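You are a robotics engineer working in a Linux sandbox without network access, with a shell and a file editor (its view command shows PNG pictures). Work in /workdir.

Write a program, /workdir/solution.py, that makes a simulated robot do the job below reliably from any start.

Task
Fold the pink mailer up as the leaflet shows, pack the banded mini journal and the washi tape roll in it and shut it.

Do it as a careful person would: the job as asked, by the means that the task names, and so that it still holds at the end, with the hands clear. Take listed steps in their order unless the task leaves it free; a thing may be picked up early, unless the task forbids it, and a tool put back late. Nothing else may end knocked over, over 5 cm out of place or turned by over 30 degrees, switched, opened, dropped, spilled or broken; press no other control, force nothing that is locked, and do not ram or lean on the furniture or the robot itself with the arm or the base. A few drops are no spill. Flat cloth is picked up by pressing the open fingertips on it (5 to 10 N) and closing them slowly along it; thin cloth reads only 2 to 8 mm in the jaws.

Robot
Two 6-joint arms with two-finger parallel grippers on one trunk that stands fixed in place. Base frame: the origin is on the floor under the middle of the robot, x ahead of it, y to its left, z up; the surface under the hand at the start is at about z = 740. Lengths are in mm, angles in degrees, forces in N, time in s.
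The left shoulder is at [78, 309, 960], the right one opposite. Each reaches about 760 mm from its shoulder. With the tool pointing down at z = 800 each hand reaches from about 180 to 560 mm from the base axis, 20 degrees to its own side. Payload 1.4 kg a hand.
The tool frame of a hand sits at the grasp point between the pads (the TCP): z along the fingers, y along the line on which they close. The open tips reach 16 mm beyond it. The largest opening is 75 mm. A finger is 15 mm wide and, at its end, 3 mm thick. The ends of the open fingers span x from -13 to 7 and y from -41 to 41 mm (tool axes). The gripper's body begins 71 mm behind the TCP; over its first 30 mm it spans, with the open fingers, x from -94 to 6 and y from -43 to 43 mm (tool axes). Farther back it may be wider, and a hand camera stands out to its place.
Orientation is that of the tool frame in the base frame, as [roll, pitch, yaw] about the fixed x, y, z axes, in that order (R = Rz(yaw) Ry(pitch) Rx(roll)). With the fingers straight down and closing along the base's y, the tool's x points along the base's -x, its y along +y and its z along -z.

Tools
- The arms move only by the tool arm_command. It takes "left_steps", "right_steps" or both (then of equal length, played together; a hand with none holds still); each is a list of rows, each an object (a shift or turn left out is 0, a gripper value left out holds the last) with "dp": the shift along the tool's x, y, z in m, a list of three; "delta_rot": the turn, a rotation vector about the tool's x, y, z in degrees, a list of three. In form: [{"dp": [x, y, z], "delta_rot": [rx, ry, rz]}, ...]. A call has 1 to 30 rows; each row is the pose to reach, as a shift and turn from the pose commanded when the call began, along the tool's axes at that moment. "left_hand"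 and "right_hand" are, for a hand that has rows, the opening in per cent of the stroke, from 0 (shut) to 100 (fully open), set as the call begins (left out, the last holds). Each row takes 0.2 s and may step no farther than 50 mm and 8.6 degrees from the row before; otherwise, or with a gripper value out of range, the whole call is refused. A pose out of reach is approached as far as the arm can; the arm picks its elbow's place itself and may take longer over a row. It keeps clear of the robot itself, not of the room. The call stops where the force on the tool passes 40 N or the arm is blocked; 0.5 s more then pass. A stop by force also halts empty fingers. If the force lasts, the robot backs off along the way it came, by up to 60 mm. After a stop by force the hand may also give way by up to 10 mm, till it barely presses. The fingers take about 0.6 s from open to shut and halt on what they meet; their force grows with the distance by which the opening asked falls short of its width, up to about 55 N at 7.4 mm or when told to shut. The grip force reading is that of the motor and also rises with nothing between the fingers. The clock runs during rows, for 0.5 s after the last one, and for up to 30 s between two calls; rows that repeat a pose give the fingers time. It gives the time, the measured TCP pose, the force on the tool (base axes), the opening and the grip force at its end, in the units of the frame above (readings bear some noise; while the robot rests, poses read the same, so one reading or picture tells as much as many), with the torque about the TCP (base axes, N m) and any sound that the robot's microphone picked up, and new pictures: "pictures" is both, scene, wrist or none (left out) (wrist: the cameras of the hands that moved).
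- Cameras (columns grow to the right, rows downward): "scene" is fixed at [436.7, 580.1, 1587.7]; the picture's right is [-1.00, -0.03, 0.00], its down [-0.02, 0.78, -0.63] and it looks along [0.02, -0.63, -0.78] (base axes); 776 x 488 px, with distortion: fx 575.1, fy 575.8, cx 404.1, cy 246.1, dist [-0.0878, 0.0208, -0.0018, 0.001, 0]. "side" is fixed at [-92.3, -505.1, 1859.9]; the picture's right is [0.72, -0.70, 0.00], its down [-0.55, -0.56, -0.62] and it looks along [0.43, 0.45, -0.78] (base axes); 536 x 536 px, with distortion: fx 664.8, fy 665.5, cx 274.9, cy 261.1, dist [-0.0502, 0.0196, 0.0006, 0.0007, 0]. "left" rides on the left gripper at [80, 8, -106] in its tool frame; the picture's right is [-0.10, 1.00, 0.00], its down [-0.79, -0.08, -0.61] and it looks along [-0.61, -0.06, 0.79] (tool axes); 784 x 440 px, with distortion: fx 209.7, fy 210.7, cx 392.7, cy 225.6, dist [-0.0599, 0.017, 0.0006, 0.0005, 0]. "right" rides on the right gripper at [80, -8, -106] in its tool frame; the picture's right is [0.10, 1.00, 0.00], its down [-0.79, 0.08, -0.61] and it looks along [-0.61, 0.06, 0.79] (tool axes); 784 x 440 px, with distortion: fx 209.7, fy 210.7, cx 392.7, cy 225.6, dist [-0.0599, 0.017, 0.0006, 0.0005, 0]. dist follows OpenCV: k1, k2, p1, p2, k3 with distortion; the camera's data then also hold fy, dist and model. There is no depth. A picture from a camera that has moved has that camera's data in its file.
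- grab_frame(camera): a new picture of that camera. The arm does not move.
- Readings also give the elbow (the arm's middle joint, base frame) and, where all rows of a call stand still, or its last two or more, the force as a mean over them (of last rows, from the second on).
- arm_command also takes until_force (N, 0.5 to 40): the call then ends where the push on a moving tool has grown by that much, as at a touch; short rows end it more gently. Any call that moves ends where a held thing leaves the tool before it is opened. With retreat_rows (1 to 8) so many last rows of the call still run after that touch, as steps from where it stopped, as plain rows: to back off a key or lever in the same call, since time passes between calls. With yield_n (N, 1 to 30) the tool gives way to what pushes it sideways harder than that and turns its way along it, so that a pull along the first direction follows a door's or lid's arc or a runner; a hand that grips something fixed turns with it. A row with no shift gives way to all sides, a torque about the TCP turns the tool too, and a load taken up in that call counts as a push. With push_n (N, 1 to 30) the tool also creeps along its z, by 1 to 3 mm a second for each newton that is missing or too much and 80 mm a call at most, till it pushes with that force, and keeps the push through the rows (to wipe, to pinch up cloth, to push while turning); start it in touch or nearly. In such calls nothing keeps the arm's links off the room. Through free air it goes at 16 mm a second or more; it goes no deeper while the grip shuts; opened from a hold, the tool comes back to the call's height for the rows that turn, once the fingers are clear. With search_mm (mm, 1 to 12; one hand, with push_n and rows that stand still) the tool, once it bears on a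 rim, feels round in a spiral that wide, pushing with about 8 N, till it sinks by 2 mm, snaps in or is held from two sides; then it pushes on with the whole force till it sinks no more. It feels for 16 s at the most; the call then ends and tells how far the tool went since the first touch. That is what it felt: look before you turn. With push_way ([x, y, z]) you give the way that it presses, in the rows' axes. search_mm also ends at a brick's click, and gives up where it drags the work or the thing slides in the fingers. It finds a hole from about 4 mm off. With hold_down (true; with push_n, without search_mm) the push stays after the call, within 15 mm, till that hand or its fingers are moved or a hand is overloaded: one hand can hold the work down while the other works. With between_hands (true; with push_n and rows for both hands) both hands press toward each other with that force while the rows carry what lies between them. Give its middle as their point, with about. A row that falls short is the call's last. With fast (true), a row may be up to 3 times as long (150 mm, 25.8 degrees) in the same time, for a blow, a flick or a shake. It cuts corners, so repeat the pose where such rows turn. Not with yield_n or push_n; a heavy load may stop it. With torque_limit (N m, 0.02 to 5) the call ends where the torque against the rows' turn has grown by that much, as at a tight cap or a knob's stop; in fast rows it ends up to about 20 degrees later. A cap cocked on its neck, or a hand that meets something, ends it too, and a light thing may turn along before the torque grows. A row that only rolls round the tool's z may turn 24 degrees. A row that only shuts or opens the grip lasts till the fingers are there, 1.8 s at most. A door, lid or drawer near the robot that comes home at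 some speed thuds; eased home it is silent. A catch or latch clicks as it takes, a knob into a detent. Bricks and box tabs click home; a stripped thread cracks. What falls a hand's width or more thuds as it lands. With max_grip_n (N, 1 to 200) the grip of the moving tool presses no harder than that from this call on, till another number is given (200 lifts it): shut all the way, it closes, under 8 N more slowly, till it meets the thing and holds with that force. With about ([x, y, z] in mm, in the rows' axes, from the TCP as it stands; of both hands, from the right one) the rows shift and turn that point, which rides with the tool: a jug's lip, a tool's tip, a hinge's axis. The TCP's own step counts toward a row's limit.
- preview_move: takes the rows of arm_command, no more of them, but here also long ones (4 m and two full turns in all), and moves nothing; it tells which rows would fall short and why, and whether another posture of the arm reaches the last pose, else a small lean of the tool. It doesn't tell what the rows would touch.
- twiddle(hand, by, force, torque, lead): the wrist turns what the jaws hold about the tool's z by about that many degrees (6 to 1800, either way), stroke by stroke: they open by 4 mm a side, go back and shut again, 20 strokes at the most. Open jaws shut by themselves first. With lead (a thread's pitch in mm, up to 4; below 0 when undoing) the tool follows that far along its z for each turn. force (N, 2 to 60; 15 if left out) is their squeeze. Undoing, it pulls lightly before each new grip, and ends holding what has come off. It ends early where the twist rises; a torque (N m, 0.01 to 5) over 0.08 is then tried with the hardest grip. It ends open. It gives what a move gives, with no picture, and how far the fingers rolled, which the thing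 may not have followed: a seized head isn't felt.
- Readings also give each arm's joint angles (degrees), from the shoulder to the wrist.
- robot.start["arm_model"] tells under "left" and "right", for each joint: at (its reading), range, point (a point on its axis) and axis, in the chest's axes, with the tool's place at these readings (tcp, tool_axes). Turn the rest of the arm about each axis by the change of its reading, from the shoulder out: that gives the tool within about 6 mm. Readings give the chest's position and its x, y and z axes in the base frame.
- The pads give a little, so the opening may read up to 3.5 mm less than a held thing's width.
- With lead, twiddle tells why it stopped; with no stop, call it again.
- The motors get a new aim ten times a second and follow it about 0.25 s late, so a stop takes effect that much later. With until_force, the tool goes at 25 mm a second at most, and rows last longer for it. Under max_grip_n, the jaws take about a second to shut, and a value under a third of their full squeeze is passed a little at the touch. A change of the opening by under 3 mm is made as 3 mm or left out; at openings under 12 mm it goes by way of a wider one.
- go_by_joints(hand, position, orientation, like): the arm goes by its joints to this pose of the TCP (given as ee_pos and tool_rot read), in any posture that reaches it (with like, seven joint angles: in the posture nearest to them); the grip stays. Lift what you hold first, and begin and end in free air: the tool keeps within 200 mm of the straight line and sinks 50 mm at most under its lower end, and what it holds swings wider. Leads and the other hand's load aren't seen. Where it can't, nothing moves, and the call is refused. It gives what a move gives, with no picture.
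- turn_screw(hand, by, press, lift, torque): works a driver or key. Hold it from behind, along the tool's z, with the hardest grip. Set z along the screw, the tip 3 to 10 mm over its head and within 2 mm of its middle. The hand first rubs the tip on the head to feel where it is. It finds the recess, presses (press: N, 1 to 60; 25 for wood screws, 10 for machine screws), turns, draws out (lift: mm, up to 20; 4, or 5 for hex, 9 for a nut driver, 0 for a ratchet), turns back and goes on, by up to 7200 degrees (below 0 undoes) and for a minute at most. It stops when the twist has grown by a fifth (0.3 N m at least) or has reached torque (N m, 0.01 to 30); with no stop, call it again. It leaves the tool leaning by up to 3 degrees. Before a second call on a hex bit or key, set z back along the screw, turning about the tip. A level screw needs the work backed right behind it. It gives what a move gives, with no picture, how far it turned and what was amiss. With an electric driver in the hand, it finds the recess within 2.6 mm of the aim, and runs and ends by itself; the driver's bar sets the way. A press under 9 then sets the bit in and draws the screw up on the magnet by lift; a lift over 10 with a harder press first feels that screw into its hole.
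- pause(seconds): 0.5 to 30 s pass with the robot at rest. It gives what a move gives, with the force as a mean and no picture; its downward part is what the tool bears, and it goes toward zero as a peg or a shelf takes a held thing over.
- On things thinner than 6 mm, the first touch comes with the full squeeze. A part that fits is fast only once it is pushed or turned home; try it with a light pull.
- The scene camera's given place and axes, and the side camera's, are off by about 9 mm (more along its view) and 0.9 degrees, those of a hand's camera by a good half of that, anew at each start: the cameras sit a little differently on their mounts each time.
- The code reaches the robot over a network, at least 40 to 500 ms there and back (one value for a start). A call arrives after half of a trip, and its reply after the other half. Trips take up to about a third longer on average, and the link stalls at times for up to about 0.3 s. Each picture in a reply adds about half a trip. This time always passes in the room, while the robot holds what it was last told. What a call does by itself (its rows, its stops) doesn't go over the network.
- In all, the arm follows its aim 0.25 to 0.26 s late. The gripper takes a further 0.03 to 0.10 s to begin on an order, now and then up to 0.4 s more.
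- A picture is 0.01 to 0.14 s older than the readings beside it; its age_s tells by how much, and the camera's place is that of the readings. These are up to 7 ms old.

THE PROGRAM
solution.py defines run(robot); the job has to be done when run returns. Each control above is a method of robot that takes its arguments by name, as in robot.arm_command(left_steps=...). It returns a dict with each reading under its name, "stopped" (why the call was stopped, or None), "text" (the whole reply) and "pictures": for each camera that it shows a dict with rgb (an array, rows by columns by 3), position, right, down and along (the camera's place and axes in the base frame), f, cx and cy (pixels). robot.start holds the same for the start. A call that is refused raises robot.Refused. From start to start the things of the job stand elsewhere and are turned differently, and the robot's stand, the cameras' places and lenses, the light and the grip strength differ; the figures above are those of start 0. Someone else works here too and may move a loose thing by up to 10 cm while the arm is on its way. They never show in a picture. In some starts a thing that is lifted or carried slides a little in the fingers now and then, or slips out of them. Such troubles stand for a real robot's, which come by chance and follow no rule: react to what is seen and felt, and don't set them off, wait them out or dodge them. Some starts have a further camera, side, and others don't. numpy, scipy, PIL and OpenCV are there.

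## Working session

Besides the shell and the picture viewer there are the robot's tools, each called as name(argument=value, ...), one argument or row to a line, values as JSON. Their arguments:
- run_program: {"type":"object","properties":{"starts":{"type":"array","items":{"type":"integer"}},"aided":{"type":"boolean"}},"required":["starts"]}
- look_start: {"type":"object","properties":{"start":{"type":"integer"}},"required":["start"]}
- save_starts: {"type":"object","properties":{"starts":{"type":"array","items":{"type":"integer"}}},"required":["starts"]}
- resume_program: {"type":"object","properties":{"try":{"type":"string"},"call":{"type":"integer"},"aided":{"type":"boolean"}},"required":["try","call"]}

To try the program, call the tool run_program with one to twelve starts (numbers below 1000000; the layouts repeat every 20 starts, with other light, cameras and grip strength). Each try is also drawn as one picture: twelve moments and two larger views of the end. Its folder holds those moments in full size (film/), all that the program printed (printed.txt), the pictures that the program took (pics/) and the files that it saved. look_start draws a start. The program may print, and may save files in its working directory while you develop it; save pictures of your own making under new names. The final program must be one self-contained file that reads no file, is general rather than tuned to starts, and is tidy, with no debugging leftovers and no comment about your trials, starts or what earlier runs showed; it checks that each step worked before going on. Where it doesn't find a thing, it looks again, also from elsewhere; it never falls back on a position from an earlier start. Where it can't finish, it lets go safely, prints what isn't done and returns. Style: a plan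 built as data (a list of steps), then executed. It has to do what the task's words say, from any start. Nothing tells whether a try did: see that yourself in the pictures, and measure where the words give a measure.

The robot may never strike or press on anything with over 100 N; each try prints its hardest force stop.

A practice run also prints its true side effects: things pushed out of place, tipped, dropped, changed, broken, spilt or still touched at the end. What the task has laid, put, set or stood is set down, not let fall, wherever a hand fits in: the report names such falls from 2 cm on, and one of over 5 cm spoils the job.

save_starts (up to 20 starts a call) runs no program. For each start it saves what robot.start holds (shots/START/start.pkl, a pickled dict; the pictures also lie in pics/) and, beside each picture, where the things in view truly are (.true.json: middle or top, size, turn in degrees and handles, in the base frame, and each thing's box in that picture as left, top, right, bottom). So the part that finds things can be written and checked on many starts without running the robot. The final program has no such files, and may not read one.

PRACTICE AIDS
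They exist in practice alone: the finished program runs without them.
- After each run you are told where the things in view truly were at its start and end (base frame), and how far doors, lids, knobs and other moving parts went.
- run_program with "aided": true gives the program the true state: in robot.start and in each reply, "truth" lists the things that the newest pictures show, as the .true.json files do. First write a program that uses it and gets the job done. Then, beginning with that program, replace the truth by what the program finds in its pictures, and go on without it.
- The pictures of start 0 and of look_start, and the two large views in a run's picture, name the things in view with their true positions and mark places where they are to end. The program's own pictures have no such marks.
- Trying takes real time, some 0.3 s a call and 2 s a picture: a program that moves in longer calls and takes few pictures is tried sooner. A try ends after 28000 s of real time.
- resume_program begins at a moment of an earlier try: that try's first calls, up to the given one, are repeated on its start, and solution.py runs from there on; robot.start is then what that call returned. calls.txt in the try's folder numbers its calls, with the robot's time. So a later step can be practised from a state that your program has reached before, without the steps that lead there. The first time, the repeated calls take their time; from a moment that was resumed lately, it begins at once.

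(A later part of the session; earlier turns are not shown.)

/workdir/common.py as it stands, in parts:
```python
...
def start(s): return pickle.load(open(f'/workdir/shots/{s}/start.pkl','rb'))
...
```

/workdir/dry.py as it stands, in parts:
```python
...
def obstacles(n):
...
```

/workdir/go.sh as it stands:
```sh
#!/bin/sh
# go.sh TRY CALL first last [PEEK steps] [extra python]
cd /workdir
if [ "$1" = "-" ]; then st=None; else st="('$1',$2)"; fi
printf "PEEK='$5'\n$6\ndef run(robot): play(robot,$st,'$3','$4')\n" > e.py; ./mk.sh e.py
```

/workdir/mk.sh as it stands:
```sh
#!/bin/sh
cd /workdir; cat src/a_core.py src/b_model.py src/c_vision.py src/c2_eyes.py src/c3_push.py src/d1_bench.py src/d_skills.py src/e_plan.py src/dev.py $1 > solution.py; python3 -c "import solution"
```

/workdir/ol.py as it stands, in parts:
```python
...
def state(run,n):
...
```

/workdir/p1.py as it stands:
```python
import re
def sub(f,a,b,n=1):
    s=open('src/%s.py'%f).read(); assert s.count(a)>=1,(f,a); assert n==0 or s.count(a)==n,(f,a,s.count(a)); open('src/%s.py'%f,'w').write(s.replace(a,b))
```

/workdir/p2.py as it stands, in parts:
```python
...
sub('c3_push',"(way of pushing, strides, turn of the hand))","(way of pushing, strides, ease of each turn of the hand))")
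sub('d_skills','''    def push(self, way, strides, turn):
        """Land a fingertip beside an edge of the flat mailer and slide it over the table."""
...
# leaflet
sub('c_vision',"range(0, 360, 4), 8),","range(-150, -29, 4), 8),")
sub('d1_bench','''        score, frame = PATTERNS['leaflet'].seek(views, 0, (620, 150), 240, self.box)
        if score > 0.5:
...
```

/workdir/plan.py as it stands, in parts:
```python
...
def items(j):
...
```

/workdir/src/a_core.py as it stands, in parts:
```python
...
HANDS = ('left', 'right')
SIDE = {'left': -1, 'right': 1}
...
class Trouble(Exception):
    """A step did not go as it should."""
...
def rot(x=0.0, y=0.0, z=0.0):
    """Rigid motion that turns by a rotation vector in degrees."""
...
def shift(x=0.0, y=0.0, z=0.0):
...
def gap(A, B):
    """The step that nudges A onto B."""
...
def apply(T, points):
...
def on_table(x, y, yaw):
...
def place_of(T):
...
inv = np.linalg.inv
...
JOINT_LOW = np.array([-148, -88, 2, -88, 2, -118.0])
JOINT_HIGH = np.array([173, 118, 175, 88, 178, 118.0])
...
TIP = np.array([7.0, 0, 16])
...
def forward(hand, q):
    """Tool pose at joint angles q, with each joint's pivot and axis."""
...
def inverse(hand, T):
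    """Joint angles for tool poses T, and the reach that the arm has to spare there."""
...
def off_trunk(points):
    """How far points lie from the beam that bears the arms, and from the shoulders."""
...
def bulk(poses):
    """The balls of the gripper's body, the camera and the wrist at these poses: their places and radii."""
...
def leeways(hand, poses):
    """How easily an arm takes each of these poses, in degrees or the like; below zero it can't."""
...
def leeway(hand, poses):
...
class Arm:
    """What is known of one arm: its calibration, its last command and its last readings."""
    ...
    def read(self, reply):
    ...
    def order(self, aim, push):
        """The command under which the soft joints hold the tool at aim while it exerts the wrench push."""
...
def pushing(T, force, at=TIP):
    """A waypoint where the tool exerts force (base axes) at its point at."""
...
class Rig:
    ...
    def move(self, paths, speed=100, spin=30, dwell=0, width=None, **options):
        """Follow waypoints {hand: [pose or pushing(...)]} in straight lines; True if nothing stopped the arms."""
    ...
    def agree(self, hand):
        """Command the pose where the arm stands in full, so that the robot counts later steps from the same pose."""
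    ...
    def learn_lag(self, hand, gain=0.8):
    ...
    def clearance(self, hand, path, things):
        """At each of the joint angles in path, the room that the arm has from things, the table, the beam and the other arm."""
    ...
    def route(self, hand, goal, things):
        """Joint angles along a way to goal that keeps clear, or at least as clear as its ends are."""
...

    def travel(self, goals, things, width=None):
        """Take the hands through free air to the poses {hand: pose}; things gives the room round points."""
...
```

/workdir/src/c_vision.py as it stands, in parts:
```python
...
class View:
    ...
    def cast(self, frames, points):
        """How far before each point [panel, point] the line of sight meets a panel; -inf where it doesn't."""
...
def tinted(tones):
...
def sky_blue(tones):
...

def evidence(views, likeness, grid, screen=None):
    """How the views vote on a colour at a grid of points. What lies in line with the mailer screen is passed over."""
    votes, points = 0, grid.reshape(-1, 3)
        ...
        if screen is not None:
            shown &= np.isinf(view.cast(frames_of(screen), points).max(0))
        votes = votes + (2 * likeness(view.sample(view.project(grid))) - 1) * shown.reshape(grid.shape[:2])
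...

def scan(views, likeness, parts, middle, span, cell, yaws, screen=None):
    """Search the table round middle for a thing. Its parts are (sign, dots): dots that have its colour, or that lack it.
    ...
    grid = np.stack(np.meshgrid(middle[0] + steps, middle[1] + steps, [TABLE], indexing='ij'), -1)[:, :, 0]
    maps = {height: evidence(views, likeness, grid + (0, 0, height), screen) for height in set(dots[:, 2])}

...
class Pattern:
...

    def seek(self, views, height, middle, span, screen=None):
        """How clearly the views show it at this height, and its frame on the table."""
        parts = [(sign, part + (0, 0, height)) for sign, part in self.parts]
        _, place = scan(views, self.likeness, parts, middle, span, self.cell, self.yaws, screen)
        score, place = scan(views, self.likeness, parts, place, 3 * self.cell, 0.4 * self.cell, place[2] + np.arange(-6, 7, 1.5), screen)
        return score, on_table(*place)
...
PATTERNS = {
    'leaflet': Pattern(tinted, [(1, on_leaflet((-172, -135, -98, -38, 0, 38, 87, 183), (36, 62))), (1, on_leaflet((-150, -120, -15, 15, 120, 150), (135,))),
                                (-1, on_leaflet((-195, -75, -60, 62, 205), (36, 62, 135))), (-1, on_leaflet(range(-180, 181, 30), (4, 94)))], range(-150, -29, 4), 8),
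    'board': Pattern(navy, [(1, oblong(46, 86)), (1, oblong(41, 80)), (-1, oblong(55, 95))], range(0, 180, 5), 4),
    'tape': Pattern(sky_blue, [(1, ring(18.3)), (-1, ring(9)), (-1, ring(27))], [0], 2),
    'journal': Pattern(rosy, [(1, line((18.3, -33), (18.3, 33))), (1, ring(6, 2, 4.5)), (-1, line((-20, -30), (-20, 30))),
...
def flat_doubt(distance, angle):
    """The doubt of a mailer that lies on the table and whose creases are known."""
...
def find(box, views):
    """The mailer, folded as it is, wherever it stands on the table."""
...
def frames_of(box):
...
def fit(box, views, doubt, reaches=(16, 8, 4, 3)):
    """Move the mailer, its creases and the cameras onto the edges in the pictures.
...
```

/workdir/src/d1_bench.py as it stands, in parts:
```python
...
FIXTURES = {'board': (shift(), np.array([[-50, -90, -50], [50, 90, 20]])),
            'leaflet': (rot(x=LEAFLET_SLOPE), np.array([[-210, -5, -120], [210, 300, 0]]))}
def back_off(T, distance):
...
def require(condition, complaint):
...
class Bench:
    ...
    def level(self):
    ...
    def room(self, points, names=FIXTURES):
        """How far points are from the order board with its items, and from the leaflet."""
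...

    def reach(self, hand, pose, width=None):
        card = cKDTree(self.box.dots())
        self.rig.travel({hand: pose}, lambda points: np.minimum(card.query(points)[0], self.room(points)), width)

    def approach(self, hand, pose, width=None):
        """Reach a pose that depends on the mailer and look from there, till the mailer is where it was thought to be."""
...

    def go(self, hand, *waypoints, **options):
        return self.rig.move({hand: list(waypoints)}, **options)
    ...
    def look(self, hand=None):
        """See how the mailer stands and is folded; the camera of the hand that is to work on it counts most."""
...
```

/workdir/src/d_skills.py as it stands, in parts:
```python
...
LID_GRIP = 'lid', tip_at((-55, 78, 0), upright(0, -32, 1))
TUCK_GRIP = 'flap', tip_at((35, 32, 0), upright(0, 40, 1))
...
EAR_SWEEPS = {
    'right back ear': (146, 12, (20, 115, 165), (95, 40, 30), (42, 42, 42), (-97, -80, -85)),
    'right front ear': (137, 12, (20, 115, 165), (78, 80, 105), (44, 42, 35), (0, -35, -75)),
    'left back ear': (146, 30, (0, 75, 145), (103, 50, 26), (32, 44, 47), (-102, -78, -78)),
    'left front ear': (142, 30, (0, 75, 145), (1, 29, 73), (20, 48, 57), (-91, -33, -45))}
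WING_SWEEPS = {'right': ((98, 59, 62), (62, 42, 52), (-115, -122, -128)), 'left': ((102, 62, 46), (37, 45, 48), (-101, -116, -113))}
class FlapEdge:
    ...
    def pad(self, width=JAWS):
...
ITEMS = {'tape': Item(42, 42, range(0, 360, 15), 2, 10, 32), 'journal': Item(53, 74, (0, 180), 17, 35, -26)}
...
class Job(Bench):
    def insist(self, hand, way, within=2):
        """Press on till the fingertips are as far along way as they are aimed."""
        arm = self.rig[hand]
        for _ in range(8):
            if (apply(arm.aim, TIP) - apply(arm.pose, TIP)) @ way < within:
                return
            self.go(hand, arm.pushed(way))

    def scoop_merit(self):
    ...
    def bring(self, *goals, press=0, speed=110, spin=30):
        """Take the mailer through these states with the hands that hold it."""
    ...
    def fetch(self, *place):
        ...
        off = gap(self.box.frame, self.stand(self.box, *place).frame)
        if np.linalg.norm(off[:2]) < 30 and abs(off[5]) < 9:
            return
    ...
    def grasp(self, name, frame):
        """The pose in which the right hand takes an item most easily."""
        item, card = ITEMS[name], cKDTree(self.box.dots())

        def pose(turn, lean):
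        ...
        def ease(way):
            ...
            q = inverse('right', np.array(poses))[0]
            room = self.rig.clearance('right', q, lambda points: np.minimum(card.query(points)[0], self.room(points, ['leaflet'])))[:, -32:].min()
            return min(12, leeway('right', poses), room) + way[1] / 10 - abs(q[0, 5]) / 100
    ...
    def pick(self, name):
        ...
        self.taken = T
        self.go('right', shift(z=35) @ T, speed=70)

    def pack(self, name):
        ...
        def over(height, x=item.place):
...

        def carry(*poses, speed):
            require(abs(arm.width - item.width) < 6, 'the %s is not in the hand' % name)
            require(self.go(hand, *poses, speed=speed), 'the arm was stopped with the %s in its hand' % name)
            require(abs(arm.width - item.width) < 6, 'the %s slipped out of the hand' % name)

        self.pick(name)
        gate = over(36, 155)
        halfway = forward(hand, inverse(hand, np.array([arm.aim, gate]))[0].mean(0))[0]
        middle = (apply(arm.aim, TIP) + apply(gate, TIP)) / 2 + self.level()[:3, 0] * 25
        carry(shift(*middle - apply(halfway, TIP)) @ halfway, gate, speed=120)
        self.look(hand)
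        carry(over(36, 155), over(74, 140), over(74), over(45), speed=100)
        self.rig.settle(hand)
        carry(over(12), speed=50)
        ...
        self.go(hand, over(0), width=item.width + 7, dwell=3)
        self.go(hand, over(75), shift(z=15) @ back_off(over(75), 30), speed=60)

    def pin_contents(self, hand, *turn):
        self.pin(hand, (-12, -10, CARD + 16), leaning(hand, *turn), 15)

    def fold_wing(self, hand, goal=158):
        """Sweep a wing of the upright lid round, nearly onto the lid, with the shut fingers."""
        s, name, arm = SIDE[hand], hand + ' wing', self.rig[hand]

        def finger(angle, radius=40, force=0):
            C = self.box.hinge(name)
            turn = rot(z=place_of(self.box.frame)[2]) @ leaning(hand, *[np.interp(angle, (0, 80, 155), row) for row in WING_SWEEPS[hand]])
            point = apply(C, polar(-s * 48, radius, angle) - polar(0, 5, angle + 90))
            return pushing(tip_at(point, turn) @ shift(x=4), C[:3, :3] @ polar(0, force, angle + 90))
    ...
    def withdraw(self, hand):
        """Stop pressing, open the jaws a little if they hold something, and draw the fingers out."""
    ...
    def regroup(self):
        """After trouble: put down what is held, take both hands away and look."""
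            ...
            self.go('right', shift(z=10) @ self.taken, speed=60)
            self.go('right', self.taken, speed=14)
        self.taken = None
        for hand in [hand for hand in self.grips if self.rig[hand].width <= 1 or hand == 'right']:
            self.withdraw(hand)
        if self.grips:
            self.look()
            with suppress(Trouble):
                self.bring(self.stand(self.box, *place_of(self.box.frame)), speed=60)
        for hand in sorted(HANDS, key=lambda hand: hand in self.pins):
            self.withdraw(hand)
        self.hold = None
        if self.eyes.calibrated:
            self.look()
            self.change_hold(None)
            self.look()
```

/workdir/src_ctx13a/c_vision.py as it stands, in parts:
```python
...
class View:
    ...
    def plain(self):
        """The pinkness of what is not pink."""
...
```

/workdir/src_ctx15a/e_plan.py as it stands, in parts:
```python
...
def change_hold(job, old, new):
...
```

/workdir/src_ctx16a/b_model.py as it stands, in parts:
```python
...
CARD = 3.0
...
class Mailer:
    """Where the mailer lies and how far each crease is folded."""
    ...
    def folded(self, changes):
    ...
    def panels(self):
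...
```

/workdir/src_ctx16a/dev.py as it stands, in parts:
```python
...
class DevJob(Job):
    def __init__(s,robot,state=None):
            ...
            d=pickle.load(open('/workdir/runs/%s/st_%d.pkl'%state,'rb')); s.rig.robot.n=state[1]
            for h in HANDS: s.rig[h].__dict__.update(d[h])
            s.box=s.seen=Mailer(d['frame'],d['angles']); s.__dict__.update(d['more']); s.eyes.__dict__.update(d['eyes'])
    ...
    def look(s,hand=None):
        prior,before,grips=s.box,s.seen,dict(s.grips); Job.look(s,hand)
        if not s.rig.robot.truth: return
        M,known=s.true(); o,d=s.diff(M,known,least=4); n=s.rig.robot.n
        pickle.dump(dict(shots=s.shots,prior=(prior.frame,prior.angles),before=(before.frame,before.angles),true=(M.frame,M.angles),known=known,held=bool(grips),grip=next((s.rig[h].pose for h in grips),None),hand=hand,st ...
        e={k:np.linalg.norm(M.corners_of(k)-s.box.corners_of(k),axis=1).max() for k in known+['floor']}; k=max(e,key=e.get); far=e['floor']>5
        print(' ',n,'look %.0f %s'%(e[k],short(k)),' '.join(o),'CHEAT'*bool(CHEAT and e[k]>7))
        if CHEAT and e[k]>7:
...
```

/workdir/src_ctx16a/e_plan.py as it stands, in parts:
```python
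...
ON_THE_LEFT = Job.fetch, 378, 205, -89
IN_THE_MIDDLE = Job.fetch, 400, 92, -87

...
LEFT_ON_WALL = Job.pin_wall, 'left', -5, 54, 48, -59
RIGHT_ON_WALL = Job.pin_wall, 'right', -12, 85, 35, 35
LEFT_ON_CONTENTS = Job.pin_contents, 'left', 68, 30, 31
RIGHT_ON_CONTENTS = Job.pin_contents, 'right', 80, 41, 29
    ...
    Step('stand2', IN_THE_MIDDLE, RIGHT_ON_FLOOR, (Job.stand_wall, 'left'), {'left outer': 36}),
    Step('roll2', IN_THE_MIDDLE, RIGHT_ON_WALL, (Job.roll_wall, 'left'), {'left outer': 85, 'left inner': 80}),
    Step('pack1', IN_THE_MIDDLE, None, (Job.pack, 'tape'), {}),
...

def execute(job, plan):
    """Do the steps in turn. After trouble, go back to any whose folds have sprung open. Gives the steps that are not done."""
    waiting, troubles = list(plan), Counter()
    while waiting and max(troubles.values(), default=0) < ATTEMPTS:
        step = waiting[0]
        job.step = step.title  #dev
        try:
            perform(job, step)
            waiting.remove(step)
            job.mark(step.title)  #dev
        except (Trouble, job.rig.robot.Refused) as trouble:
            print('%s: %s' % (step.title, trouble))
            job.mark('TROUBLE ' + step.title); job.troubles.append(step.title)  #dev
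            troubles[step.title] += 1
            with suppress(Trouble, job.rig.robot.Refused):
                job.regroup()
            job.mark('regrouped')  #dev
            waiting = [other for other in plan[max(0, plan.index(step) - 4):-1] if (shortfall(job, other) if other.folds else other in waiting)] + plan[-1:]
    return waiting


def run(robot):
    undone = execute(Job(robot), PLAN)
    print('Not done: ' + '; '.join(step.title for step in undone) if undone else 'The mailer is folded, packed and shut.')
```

```bash
cd /workdir; cat > z5.py <<'E'
from ol import *
def arm_of(d,h):
    a=Arm.__new__(Arm); a.__dict__.update(d[h]); return a
box,d=state('120_start29',651); A={h:arm_of(d,h) for h in HANDS}
def lim(h,T):
    q,sp=inverse(h,T); P,r=bulk(T); v=np.r_[np.minimum(q-JOINT_LOW,JOINT_HIGH-q),sp/2,(off_trunk(P)-r).min()/3]; return '%d%s'%(v.min(),'123456rt'[v.argmin()].join('()'))
for place in ((392,92,-87),(406,92,-87),(392,85,-81),(406,92,-81),(406,92,-93),(406,110,-87),(406,75,-87)):
    box=box.placed(*place); lev=on_table(*place); o=[]
    for hand in HANDS:
        s,name=SIDE[hand],hand+' wing'
        def finger(angle, radius=40, force=0):
            C = box.hinge(name)
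            turn = rot(z=place_of(box.frame)[2]) @ leaning(hand, *[np.interp(angle, (0, 80, 155), row) for row in WING_SWEEPS[hand]])
            point = apply(C, polar(-s * 48, radius, angle) - polar(0, 5, angle + 90))
            return pushing(tip_at(point, turn) @ shift(x=4), C[:3, :3] @ polar(0, force, angle + 90))
        W=[(back_off(finger(-25,45)[0],25),np.zeros(6))]+[finger(a,force=2) for a in (0,80,158)]+[(back_off(finger(65,55)[0],40),np.zeros(6))]
        o+=['|',hand[0]+'w']+[lim(hand,A[hand].order(*w)) for w in W]
    for wall in ('back','front'):
        hand='left'; s,t,name=-1,1 if wall=='back' else -1,'left %s ear'%wall; goal,height,angles,*turns=EAR_SWEEPS[name]
        def finger(angle, radius=33, force=0):
            C = box.hinge(name); point = apply(C, polar(-s * t * height, radius, angle) - polar(0, 5, angle + 90))
            turn = rot(z=place[2]) @ leaning(hand, *[np.interp(angle, angles, row) for row in turns])
            return pushing(tip_at(point, turn) @ shift(x=4), C[:3, :3] @ polar(0, force, angle + 90))
        o+=['|',wall[0]+'e']+[lim(hand,A[hand].order(*w)) for w in [(back_off(finger(-30,45)[0],25),np.zeros(6))]+[finger(a,force=1.5) for a in (75,goal)]]
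    T=box.panel('flap')@TUCK_GRIP[1]; o+=['| tuck',lim('right',back_off(T,32)),lim('right',box.folded({'flap':78}).panel('flap')@TUCK_GRIP[1])]
    T=box.panel('lid')@LID_GRIP[1]; o+=['| lid',lim('left',back_off(T,60))]
    print(place,*o)
E
python3 z5.py
```

```text
(392, 92, -87) | lw 16(4) 23(4) 39(3) 29(3) 41(t) | rw 12(r) 24(5) 25(6) 14(6) 39(6) | be 29(4) 25(t) 22(3) | fe 9(6) 7(t) 17(t) | tuck 19(r) 13(4) | lid 28(6)
(406, 92, -87) | lw 12(4) 20(4) 42(3) 30(6) 44(t) | rw 5(r) 18(r) 26(6) 15(6) 39(6) | be 24(r) 30(t) 25(3) | fe 10(6) 12(t) 21(t) | tuck 14(r) 14(4) | lid 28(6)
(392, 85, -81) | lw 25(4) 31(4) 31(3) 22(6) 37(t) | rw 0(r) 3(r) 33(6) 21(6) 48(6) | be 37(4) 21(t) 19(3) | fe 0(6) 4(t) 11(t) | tuck 12(r) 12(4) | lid 20(6)
(406, 92, -81) | lw 22(4) 28(4) 35(3) 24(6) 40(t) | rw 0(r) 0(r) 33(6) 21(6) 47(6) | be 34(4) 26(t) 22(3) | fe 0(6) 8(t) 16(t) | tuck 5(r) 14(4) | lid 21(6)
(406, 92, -93) | lw 1(4) 11(4) 44(5) 36(6) 44(5) | rw 25(5) 25(5) 19(6) 9(6) 31(6) | be 12(r) 34(t) 29(3) | fe 20(3) 16(t) 28(t) | tuck 22(r) 15(t) | lid 22(4)
(406, 110, -87) | lw 10(4) 18(4) 44(3) 33(3) 44(5) | rw 5(r) 18(r) 24(6) 13(6) 37(6) | be 23(r) 30(t) 24(3) | fe 15(6) 12(t) 21(t) | tuck 10(r) 17(4) | lid 26(4)
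(406, 75, -87) | lw 15(4) 22(4) 41(3) 27(6) 44(t) | rw 4(r) 17(r) 28(6) 17(6) 42(6) | be 26(r) 30(t) 26(3) | fe 5(6) 12(t) 21(t) | tuck 17(r) 12(4) | lid 25(6)
```

```bash
cd /workdir; grep -ah "  slip" runs/1[12]*/log.txt | awk '{printf "%s ",$2}'; echo; grep -a "gripped\| down |" runs/11[3-9]*/log.txt runs/120*/log.txt | grep -a "gripped\|w [345]" | awk '{printf "%s ",$NF}'; echo; grep -a "slipped\|not in the hand\|thud\|stay in place\|no longer" runs/1[12]*/log.txt | cut -c1-120 | head -20
```

```text
3.5 3.4 2.2 2.3 2.1 1.3 0.6 0.7 1.2 0.4 2.7 2.3 2.9 1.6 1.7 0.6 0.4 0.3 
40.9 41.2 52.2 41.3 52.1 41.2 52.5 40.6 52.1 40.8 40.2 41.0 41.0 52.4 52.4 0.0 41.2 41.2 52.2 52.2 41.4 41.4 40.5 40.5 52.2 52.2 37.6 41.2 41.2 52.4 52.3 40.7 40.7 52.1 52.1 
runs/116_start0/log.txt:    require(abs(arm.width - item.width) < 6, 'the %s is not in the hand' % name)
runs/116_start0/log.txt:<run_path>.Trouble: the journal is not in the hand
runs/120_start21/log.txt:pack2: the journal is no longer there
runs/120_start21/log.txt:pack2: the journal is no longer there
runs/120_start21/log.txt:pack2: the journal is no longer there
runs/120_start21/log.txt:pack2: the journal is no longer there
runs/120_start24/log.txt:pack1: the tape is not in the hand
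runs/120_start29/log.txt:pack1: the tape is not in the hand
```

```bash
cd /workdir; cat > p3.py <<'E'
from p1 import sub
sub('d1_bench','''    def go(self, hand, *waypoints, **options):''','''    def swung(self, hand, T):
        """The pose turned about the vertical through the fingertips by as little as brings it well within reach."""
        tip, angles = shift(*apply(T, TIP)), np.arange(-14, 15)
        poses = np.array([tip @ rot(z=angle) @ inv(tip) @ T for angle in angles])
        return poses[np.argmax(np.minimum(leeways(hand, poses), 8) - np.abs(angles) / 4)]

    def go(self, hand, *waypoints, **options):''')
sub('d1_bench','''    def reach(self, hand, pose, width=None):
        card = cKDTree(self.box.dots())
        self.rig.travel({hand: pose}, lambda points: np.minimum(card.query(points)[0], self.room(points)), width)
''','''    def obstacles(self, names=FIXTURES):
        """A function that tells how far points are from the mailer and from these fixtures."""
        card = cKDTree(self.box.dots())
        return lambda points: np.minimum(card.query(points)[0], self.room(points, names))

    def reach(self, hand, pose, width=None):
        self.rig.travel(hand, pose, self.obstacles(), width)
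''')
s=open('src/a_core.py').read(); i=s.index('    def travel(')
open('src/a_core.py','w').write(s[:i]+'''    def travel(self, hand, goal, things, width=None):
        """Take a hand through free air to the pose goal; things gives the room round points."""
        if leeway(hand, [goal]) < -4:
            raise Trouble('the %s hand cannot reach its place' % hand)
        if not self[hand].agreed:
            self.agree(hand)
        poses, path = [forward(hand, q)[0] for q in self.route(hand, goal, things)], [self[hand].aim]
        for T, following in zip(poses, poses[1:]):
            step = gap(path[-1], following)
            if np.linalg.norm(step[:3]) > 38 or np.linalg.norm(step[3:]) > 7:
                path.append(T)
        if not self.move({hand: path[1:] + poses[-1:]}, speed=200, spin=36, width=width):
            raise Trouble('the %s arm was stopped on its way' % hand)
        self.learn_lag(hand)
''')
sub('d_skills','''            return pushing(tip_at(point, turn) @ shift(x=4), C[:3, :3] @ polar(0, force, angle + 90))

        self.approach(hand, lambda: back_off(finger(-30, 45)[0], 25), 0)''','''            return pushing(self.swung(hand, tip_at(point, turn) @ shift(x=4)), C[:3, :3] @ polar(0, force, angle + 90))

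        self.approach(hand, lambda: self.swung(hand, back_off(finger(-30, 45)[0], 25)), 0)''')
sub('d_skills','''            return pushing(tip_at(point, turn) @ shift(x=4), C[:3, :3] @ polar(0, force, angle + 90))

        self.approach(hand, lambda: back_off(finger(-25, 45)[0], 25), 0)''','''            return pushing(self.swung(hand, tip_at(point, turn) @ shift(x=4)), C[:3, :3] @ polar(0, force, angle + 90))

        self.approach(hand, lambda: self.swung(hand, back_off(finger(-25, 45)[0], 25)), 0)''')
sub('d_skills','''        item, card = ITEMS[name], cKDTree(self.box.dots())
''','''        item, things = ITEMS[name], self.obstacles(['leaflet'])
''')
sub('d_skills',"lambda points: np.minimum(card.query(points)[0], self.room(points, ['leaflet'])))[:, -32:].min()","things)[:, -32:].min()")
sub('d_skills','''        def carry(*poses, speed):
            require(abs(arm.width - item.width) < 6, 'the %s is not in the hand' % name)
            require(self.go(hand, *poses, speed=speed), 'the arm was stopped with the %s in its hand' % name)
            require(abs(arm.width - item.width) < 6, 'the %s slipped out of the hand' % name)

        self.pick(name)
        gate = over(36, 155)
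        halfway = forward(hand, inverse(hand, np.array([arm.aim, gate]))[0].mean(0))[0]
        middle = (apply(arm.aim, TIP) + apply(gate, TIP)) / 2 + self.level()[:3, 0] * 25
        carry(shift(*middle - apply(halfway, TIP)) @ halfway, gate, speed=120)
        self.look(hand)
        carry(over(36, 155), over(74, 140), over(74), over(45), speed=100)
''','''        def carry(*poses, speed):
            self.check_item(name)
            require(self.go(hand, *poses, speed=speed), 'the arm was stopped with the %s in its hand' % name)
            self.check_item(name)

        if self.packed(name):
            return
        self.pick(name)
        self.approach(hand, lambda: over(40, 162))
        carry(over(40, 155), over(74, 140), over(74), over(45), speed=100)
''')
sub('d_skills','''        self.go(hand, over(75), shift(z=15) @ back_off(over(75), 30), speed=60)
''','''        self.go(hand, over(75), shift(z=15) @ back_off(over(75), 30), speed=60)
        require(self.packed(name), 'the %s is not to be seen in the mailer' % name)

    def check_item(self, name):
        require(abs(self.rig['right'].width - ITEMS[name].width) < 3.5, 'the %s is not fast in the hand' % name)

    def packed(self, name):
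        """Whether the item is seen to lie in the mailer."""
        score, frame = PATTERNS[name].seek(self.eyes.views(), CARD + 16, self.box.frame[:2, 3], 65, self.box, inside=True)
        x, y, _ = apply(inv(self.level()), frame[:3, 3])
        print('  packed?', name, round(score, 2), round(x), round(y))  #dev
        return score > 0.6 and abs(x) < 65 and abs(y) < 35
''')
sub('d_skills','''        self.go('right', shift(z=35) @ T, speed=70)
''','''        self.check_item(name)
        self.go('right', shift(z=35) @ T, speed=70)
        self.check_item(name)
''')
sub('c_vision','''def evidence(views, likeness, grid, screen=None):
    """How the views vote on a colour at a grid of points. What lies in line with the mailer screen is passed over."""''','''def evidence(views, likeness, grid, screen=None, inside=False):
    """How the views vote on a colour at a grid of points. What lies in line with the mailer screen is passed over;
    inside it, only what lies behind its panels."""''')
sub('c_vision',"shown &= np.isinf(view.cast(frames_of(screen), points).max(0))","shown &= view.cast(frames_of(screen), points).max(0) <= (0 if inside else -np.inf)")
sub('c_vision',"def scan(views, likeness, parts, middle, span, cell, yaws, screen=None):","def scan(views, likeness, parts, middle, span, cell, yaws, **hiding):")
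sub('c_vision',"grid + (0, 0, height), screen) for","grid + (0, 0, height), **hiding) for")
sub('c_vision',"def seek(self, views, height, middle, span, screen=None):","def seek(self, views, height, middle, span, screen, inside=False):")
sub('c_vision',"self.cell, self.yaws, screen)","self.cell, self.yaws, screen=screen, inside=inside)")
sub('c_vision',"np.arange(-6, 7, 1.5), screen)","np.arange(-6, 7, 1.5), screen=screen, inside=inside)")
sub('d_skills','''        arm = self.rig[hand]
        arm.lag, T = 0.3 * arm.lag, arm.pose
        self.go(hand, T, speed=60)
''','''        arm = self.rig[hand]
        arm.lag, T = 0.3 * arm.lag, arm.pose
        if hand not in self.grips and self.rig.clearance(hand, [inverse(hand, T)[0]], self.obstacles()).min() > 10:
            return
        self.go(hand, T, speed=60)
''')
sub('d_skills','''            self.go('right', self.taken, speed=14)
''','''            self.go('right', self.taken, speed=14)
            self.withdraw('right')
''')
sub('d_skills','''        if self.grips:
            self.look()
            with suppress(Trouble):
                self.bring(''','''        if self.grips:
            with suppress(Trouble):
                self.look()
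            with suppress(Trouble):
                self.bring(''')
sub('d_skills','''        if self.eyes.calibrated:
            self.look()
            self.change_hold(None)''','''        if self.eyes.calibrated:
            with suppress(Trouble):
                self.look()
            self.change_hold(None)''')
sub('d_skills',"if np.linalg.norm(off[:2]) < 30 and abs(off[5]) < 9:","if np.linalg.norm(off[:2]) < 25 and abs(off[5]) < 7 or self.box.angles['left wing'] > 30:")
sub('e_plan',"Job.fetch, 400, 92, -87","Job.fetch, 405, 92, -88")
sub('e_plan',"Step('roll2', IN_THE_MIDDLE, RIGHT_ON_WALL,","Step('roll2', IN_THE_MIDDLE, RIGHT_ON_FLOOR,")
sub('e_plan',"RIGHT_ON_WALL = Job.pin_wall, 'right', -12, 85, 35, 35\n","")
s=open('src/e_plan.py').read(); i=s.index('def execute'); k=s.index('def run(')
open('src/e_plan.py','w').write(s[:i]+'''def execute(job, plan):
    """Do the steps in turn. After trouble, go back to any whose folds have sprung open. Gives the steps that are not done."""
    waiting, troubles, upset, mishaps = list(plan), Counter(), False, (Trouble, job.rig.robot.Refused)
    while waiting and max(troubles.values(), default=0) < ATTEMPTS:
        try:
            if upset:
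                job.regroup()
                job.mark('regrouped')  #dev
                recent = plan[max(0, plan.index(waiting[0]) - 4):-1]
                waiting = [step for step in recent if (shortfall(job, step) if step.folds else step in waiting)] + plan[-1:]
            upset = False
            job.step = waiting[0].title  #dev
            perform(job, waiting[0])
            job.mark(waiting[0].title)  #dev
            del waiting[0]
        except mishaps as trouble:
            print('%s: %s' % (waiting[0].title, trouble))
            job.mark('TROUBLE ' + waiting[0].title); job.troubles.append(waiting[0].title)  #dev
            troubles[waiting[0].title] += 1
            upset = True
    if upset:
        with suppress(*mishaps):
            job.regroup()
    return waiting


'''+s[k:])
sub('dev',"prior,before,grips=s.box,s.seen,dict(s.grips); Job.look(s,hand)\n","""prior,before,grips=s.box,s.seen,dict(s.grips)
        try: Job.look(s,hand)
        except Trouble: s.note(prior,before,grips,hand,'LOST'); raise
        s.note(prior,before,grips,hand,'JUMP %s'%(place_of(s.box.frame)-place_of(prior.frame)) if np.linalg.norm(gap(prior.frame,s.box.frame))>25 else '')
    def note(s,prior,before,grips,hand,tag):
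""")
sub('dev',"' '.join(o),'CHEAT'*","' '.join(o),tag,'CHEAT'*")
sub('dev',"            for h in HANDS: s.rig[h].__dict__.update(d[h])","            for h in HANDS: s.rig[h].agreed=True; s.rig[h].__dict__.update(d[h])")
E
python3 p3.py; grep -n "inside\|seek(" src/d*.py | cut -c1-150; ./go.sh - 0 survey end "bend shut roll roll2" "CHEAT=False"; python3 l9.py 1 7 | cut -c1-250
```

```text
src/d1_bench.py:84:        """The frame of a thing that seek(views) finds near middle; if need be the right hand looks from further places."""
src/d1_bench.py:91:            score, frame = seek(earlier + self.eyes.views(self.eyes.fixed))
src/d1_bench.py:128:        score, frame = PATTERNS['leaflet'].seek(views, 0, (660, 150), 200, self.box)
src/d1_bench.py:155:        self.fixtures['board'] = self.spot('order board', lambda views: PATTERNS['board'].seek(views, 4, (400, -150), 260, self.bo
src/d_skills.py:77:    def astride(self, outer, top, inner, inside, outside, force=0, aside=0):
src/d_skills.py:80:        a = (knee + polar(0, inside, outer + top + inner) + polar(0, 1.5, outer + top + inner - 90))[1:]
src/d_skills.py:529:            score, frame = PATTERNS[name].seek(views, 16 + base, middle, span, self.box)
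src/d_skills.py:604:        score, frame = PATTERNS[name].seek(self.eyes.views(), CARD + 16, self.box.frame[:2, 3], 65, self.box, inside=True)Traceback (most recent call last):
  File "/workdir/l9.py", line 15, in <module>
    F=F@PUSH_MOTION[p,k]; o.append('-%s%s%d->'%(PUSH_TURNS[u][0][0],PUSH_POINT[p][:2].round().astype(int),k))
                                                ~~~~~~~~~~^^^
TypeError: only integer scalar arrays can be converted to a scalar index
```

```bash
cd /workdir; sed -i 's/PUSH_TURNS\[u\]/PUSH_TURNS[u.argmax()]/' l9.py; cat > x5.py <<'E'
from vlib import *
for run in ('120_start22','120_start25','120_start28','120_start29','120_start30','120_start21'):
    L=[load(*a) for a in looks(run)]; o=[]
    for st in ('roll2','pack1','pack2'):
        ds=[d for d in L if d['step']==st]
        if not ds: continue
        d=ds[-1]; V=d['views'](); b=d['true']
        for name in ('tape','journal'):
            sc,F=PATTERNS[name].seek(V,19,b.frame[:2,3],65,b,inside=True); x,y,_=apply(inv(b.frame),F[:3,3]); o.append('%s %.2f(%d,%d)'%(name[0],sc,x,y))
        o.append('|')
    print(run,*o)
E
python3 x5.py; cat > x6.py <<'E'
exec(open('ol.py').read())
import common
LAY=pickle.load(open('layouts.pkl','rb'))
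class R: pass
o=[]
for s in range(20):
    r=R(); r.start=common.start(s); j=Job(r); V=[j.eyes.view(n,None,p) for n,p in r.start['pictures'].items()]
    b=find(Mailer(np.eye(4)),V); b,_=fit(b,V,flat_doubt(15,5),(24,16,8,4,3)); sc,F=PATTERNS['leaflet'].seek(V,0,(660,150),200,b)
    o.append('%d:%d %.2f %s'%(s,len(V),sc,(place_of(F)-LAY[s]['leaflet']).round().astype(int)))
print('; '.join(o))
E
python3 x6.py
```

```text
120_start22 t -0.10(67,-16) j 0.77(4,65) | t 1.27(30,-19) j 1.95(53,-43) | t 1.73(29,-19) j 1.87(56,-43) |
120_start25 t -0.07(-68,-33) j 0.37(-39,-61) | t 1.05(30,-16) j 1.32(-6,-46) | t 1.51(34,-16) j 1.93(-24,0) |
120_start28 t -0.13(-64,-34) j 0.69(-66,-60) | t 0.94(31,-20) j 1.28(60,-44) | t 1.34(30,-21) j 1.88(-26,-2) |
120_start29 t -0.10(71,33) j 0.56(68,-55) | t 0.79(30,-18) j 1.27(53,-45) | t 0.83(30,-19) j 1.76(-27,-7) |
120_start30 t -0.03(36,-34) j 0.79(60,54) | t 0.76(31,-15) j 1.27(44,-55) | t 2.20(32,-15) j 2.02(-26,-3) |
120_start21 t 0.06(63,-36) j 0.47(0,-56) | t 0.65(32,-21) j 1.01(5,-47) | t 1.48(31,-23) j 1.09(0,-48) |
0:4 2.17 [-4  1 -1]; 1:4 2.80 [2 1 1]; 2:4 1.79 [ 4  4 -1]; 3:4 1.94 [-4 -3  1]; 4:4 2.65 [0 2 2]; 5:4 2.93 [-5 -7  1]; 6:4 2.59 [-3  4  1]; 7:4 1.82 [  1 -14   1]; 8:4 1.80 [  6 -11   0]; 9:4 2.18 [ 1 -7  0]; 10:4 2.65 [-1  2  1]; 11:4 2.19 [-2  3  0]; 12:4 2.64 [ 3 -3  1]; 13:4 2.09 [-4 -8 -1]; 14:4 2.17 [ -2 -11   2]; 15:4 2.23 [1 1 1]; 16:4 2.10 [-6 -1  0]; 17:4 1.73 [ 1 -6 -2]; 18:4 2.56 [1 2 0]; 19:4 2.00 [-1 -3  3]
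```

```bash
cd /workdir; cat > x5.py <<'E'
from vlib import *
ims=[]
for run in ('120_start22','120_start25','120_start28','120_start29','120_start30','120_start21'):
    L=[load(*a) for a in looks(run)]; o=[]; row=[]
    for st in ('roll2','pack1','pack2'):
        ds=[d for d in L if d['step']==st]
        if not ds: continue
        d=ds[-1]; V=d['views'](); b=d['true']; G=apply(b.frame,np.mgrid[-72:73:2,-44:45:2,19:20][...,0].transpose(1,2,0))
        e1=evidence(V,sky_blue,G,b,True); e2=evidence(V,lambda t:1-tinted(t)-sky_blue(t),G,b,True)
        o.append('%d %d |'%(4*(e1>0).sum(),4*(e2>0).sum())); row+=[np.uint8(np.clip(128+60*e,0,255)).T[::-1] for e in (e1,e2)]
    print(run,*o); ims.append(np.hstack([np.pad(r,2) for r in row]))
cv2.imwrite('v/m.png',cv2.resize(np.vstack(ims),None,fx=2,fy=2))
E
python3 x5.py
```

```text
120_start22 0 92 | 328 632 | 284 2908 |
120_start25 0 32 | 336 716 | 368 2952 |
120_start28 0 40 | 248 524 | 284 2808 |
120_start29 0 44 | 184 388 | 228 2908 |
120_start30 0 76 | 208 800 | 416 3080 |
120_start21 0 12 | 312 560 | 372 240 |
```

View /workdir/v/m.png

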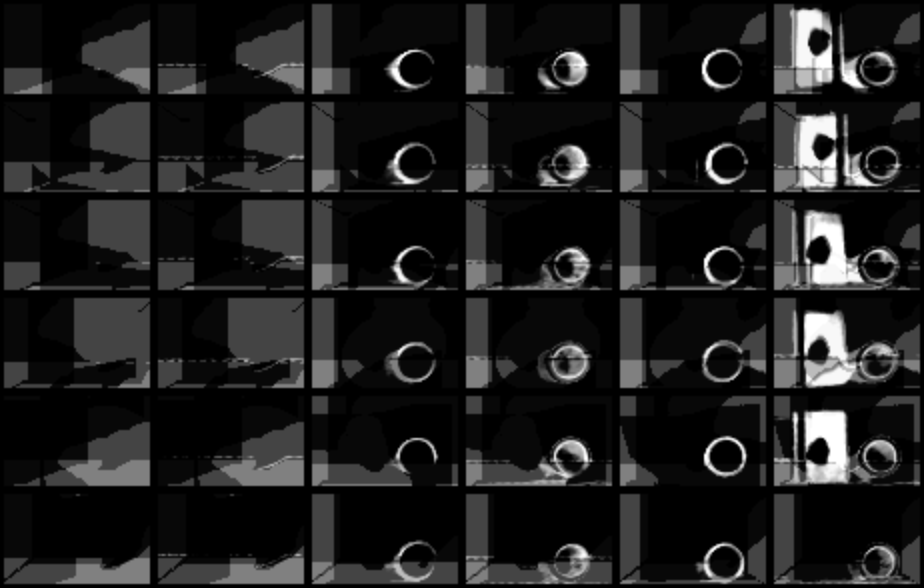

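```bash
cd /workdir; cat > p4.py <<'E'
from p1 import sub
sub('d_skills','''        score, frame = PATTERNS[name].seek(self.eyes.views(), CARD + 16, self.box.frame[:2, 3], 65, self.box, inside=True)
        x, y, _ = apply(inv(self.level()), frame[:3, 3])
        print('  packed?', name, round(score, 2), round(x), round(y))  #dev
        return score > 0.6 and abs(x) < 65 and abs(y) < 35
''','''        grid = apply(self.level(), np.mgrid[-72:73:2, -44:45:2, 19:20][..., 0].transpose(1, 2, 0))
        area = 4 * np.sum(evidence(self.eyes.views(), ITEMS[name].colour, grid, self.box, inside=True) > 0)
        print('  packed?', name, area)  #dev
        return area > ITEMS[name].area
''')
sub('d_skills','''# An item's size, the turns at which it is gripped, how far behind its middle and how hard, and its place across the floor.
Item = namedtuple('Item', 'width length turns offset squeeze place')
ITEMS = {'tape': Item(42, 42, range(0, 360, 15), 2, 10, 32), 'journal': Item(53, 74, (0, 180), 17, 35, -26)}''','''# An item's width; the turns at which it is gripped, how far behind its middle and how hard; its place across the floor;
# and the colour that it shows there, over at least so many square mm.
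Item = namedtuple('Item', 'width turns offset squeeze place colour area')
ITEMS = {'tape': Item(42, range(0, 360, 15), 2, 10, 32, sky_blue, 70), 'journal': Item(53, (0, 180), 17, 35, -26, plain, 1600)}''')
sub('c_vision','''def navy(tones):''','''def plain(tones):
    return 1 - tinted(tones) - sky_blue(tones)


def navy(tones):''')
sub('c_vision',"def scan(views, likeness, parts, middle, span, cell, yaws, **hiding):","def scan(views, likeness, parts, middle, span, cell, yaws, screen=None):")
sub('c_vision',"grid + (0, 0, height), **hiding) for","grid + (0, 0, height), screen) for")
sub('c_vision',"def seek(self, views, height, middle, span, screen, inside=False):","def seek(self, views, height, middle, span, screen):")
sub('c_vision',"screen=screen, inside=inside)","screen)",2)
E
python3 p4.py; ./go.sh - 0 survey end "bend shut roll roll2" "CHEAT=False"
```

```text
(no output)
```

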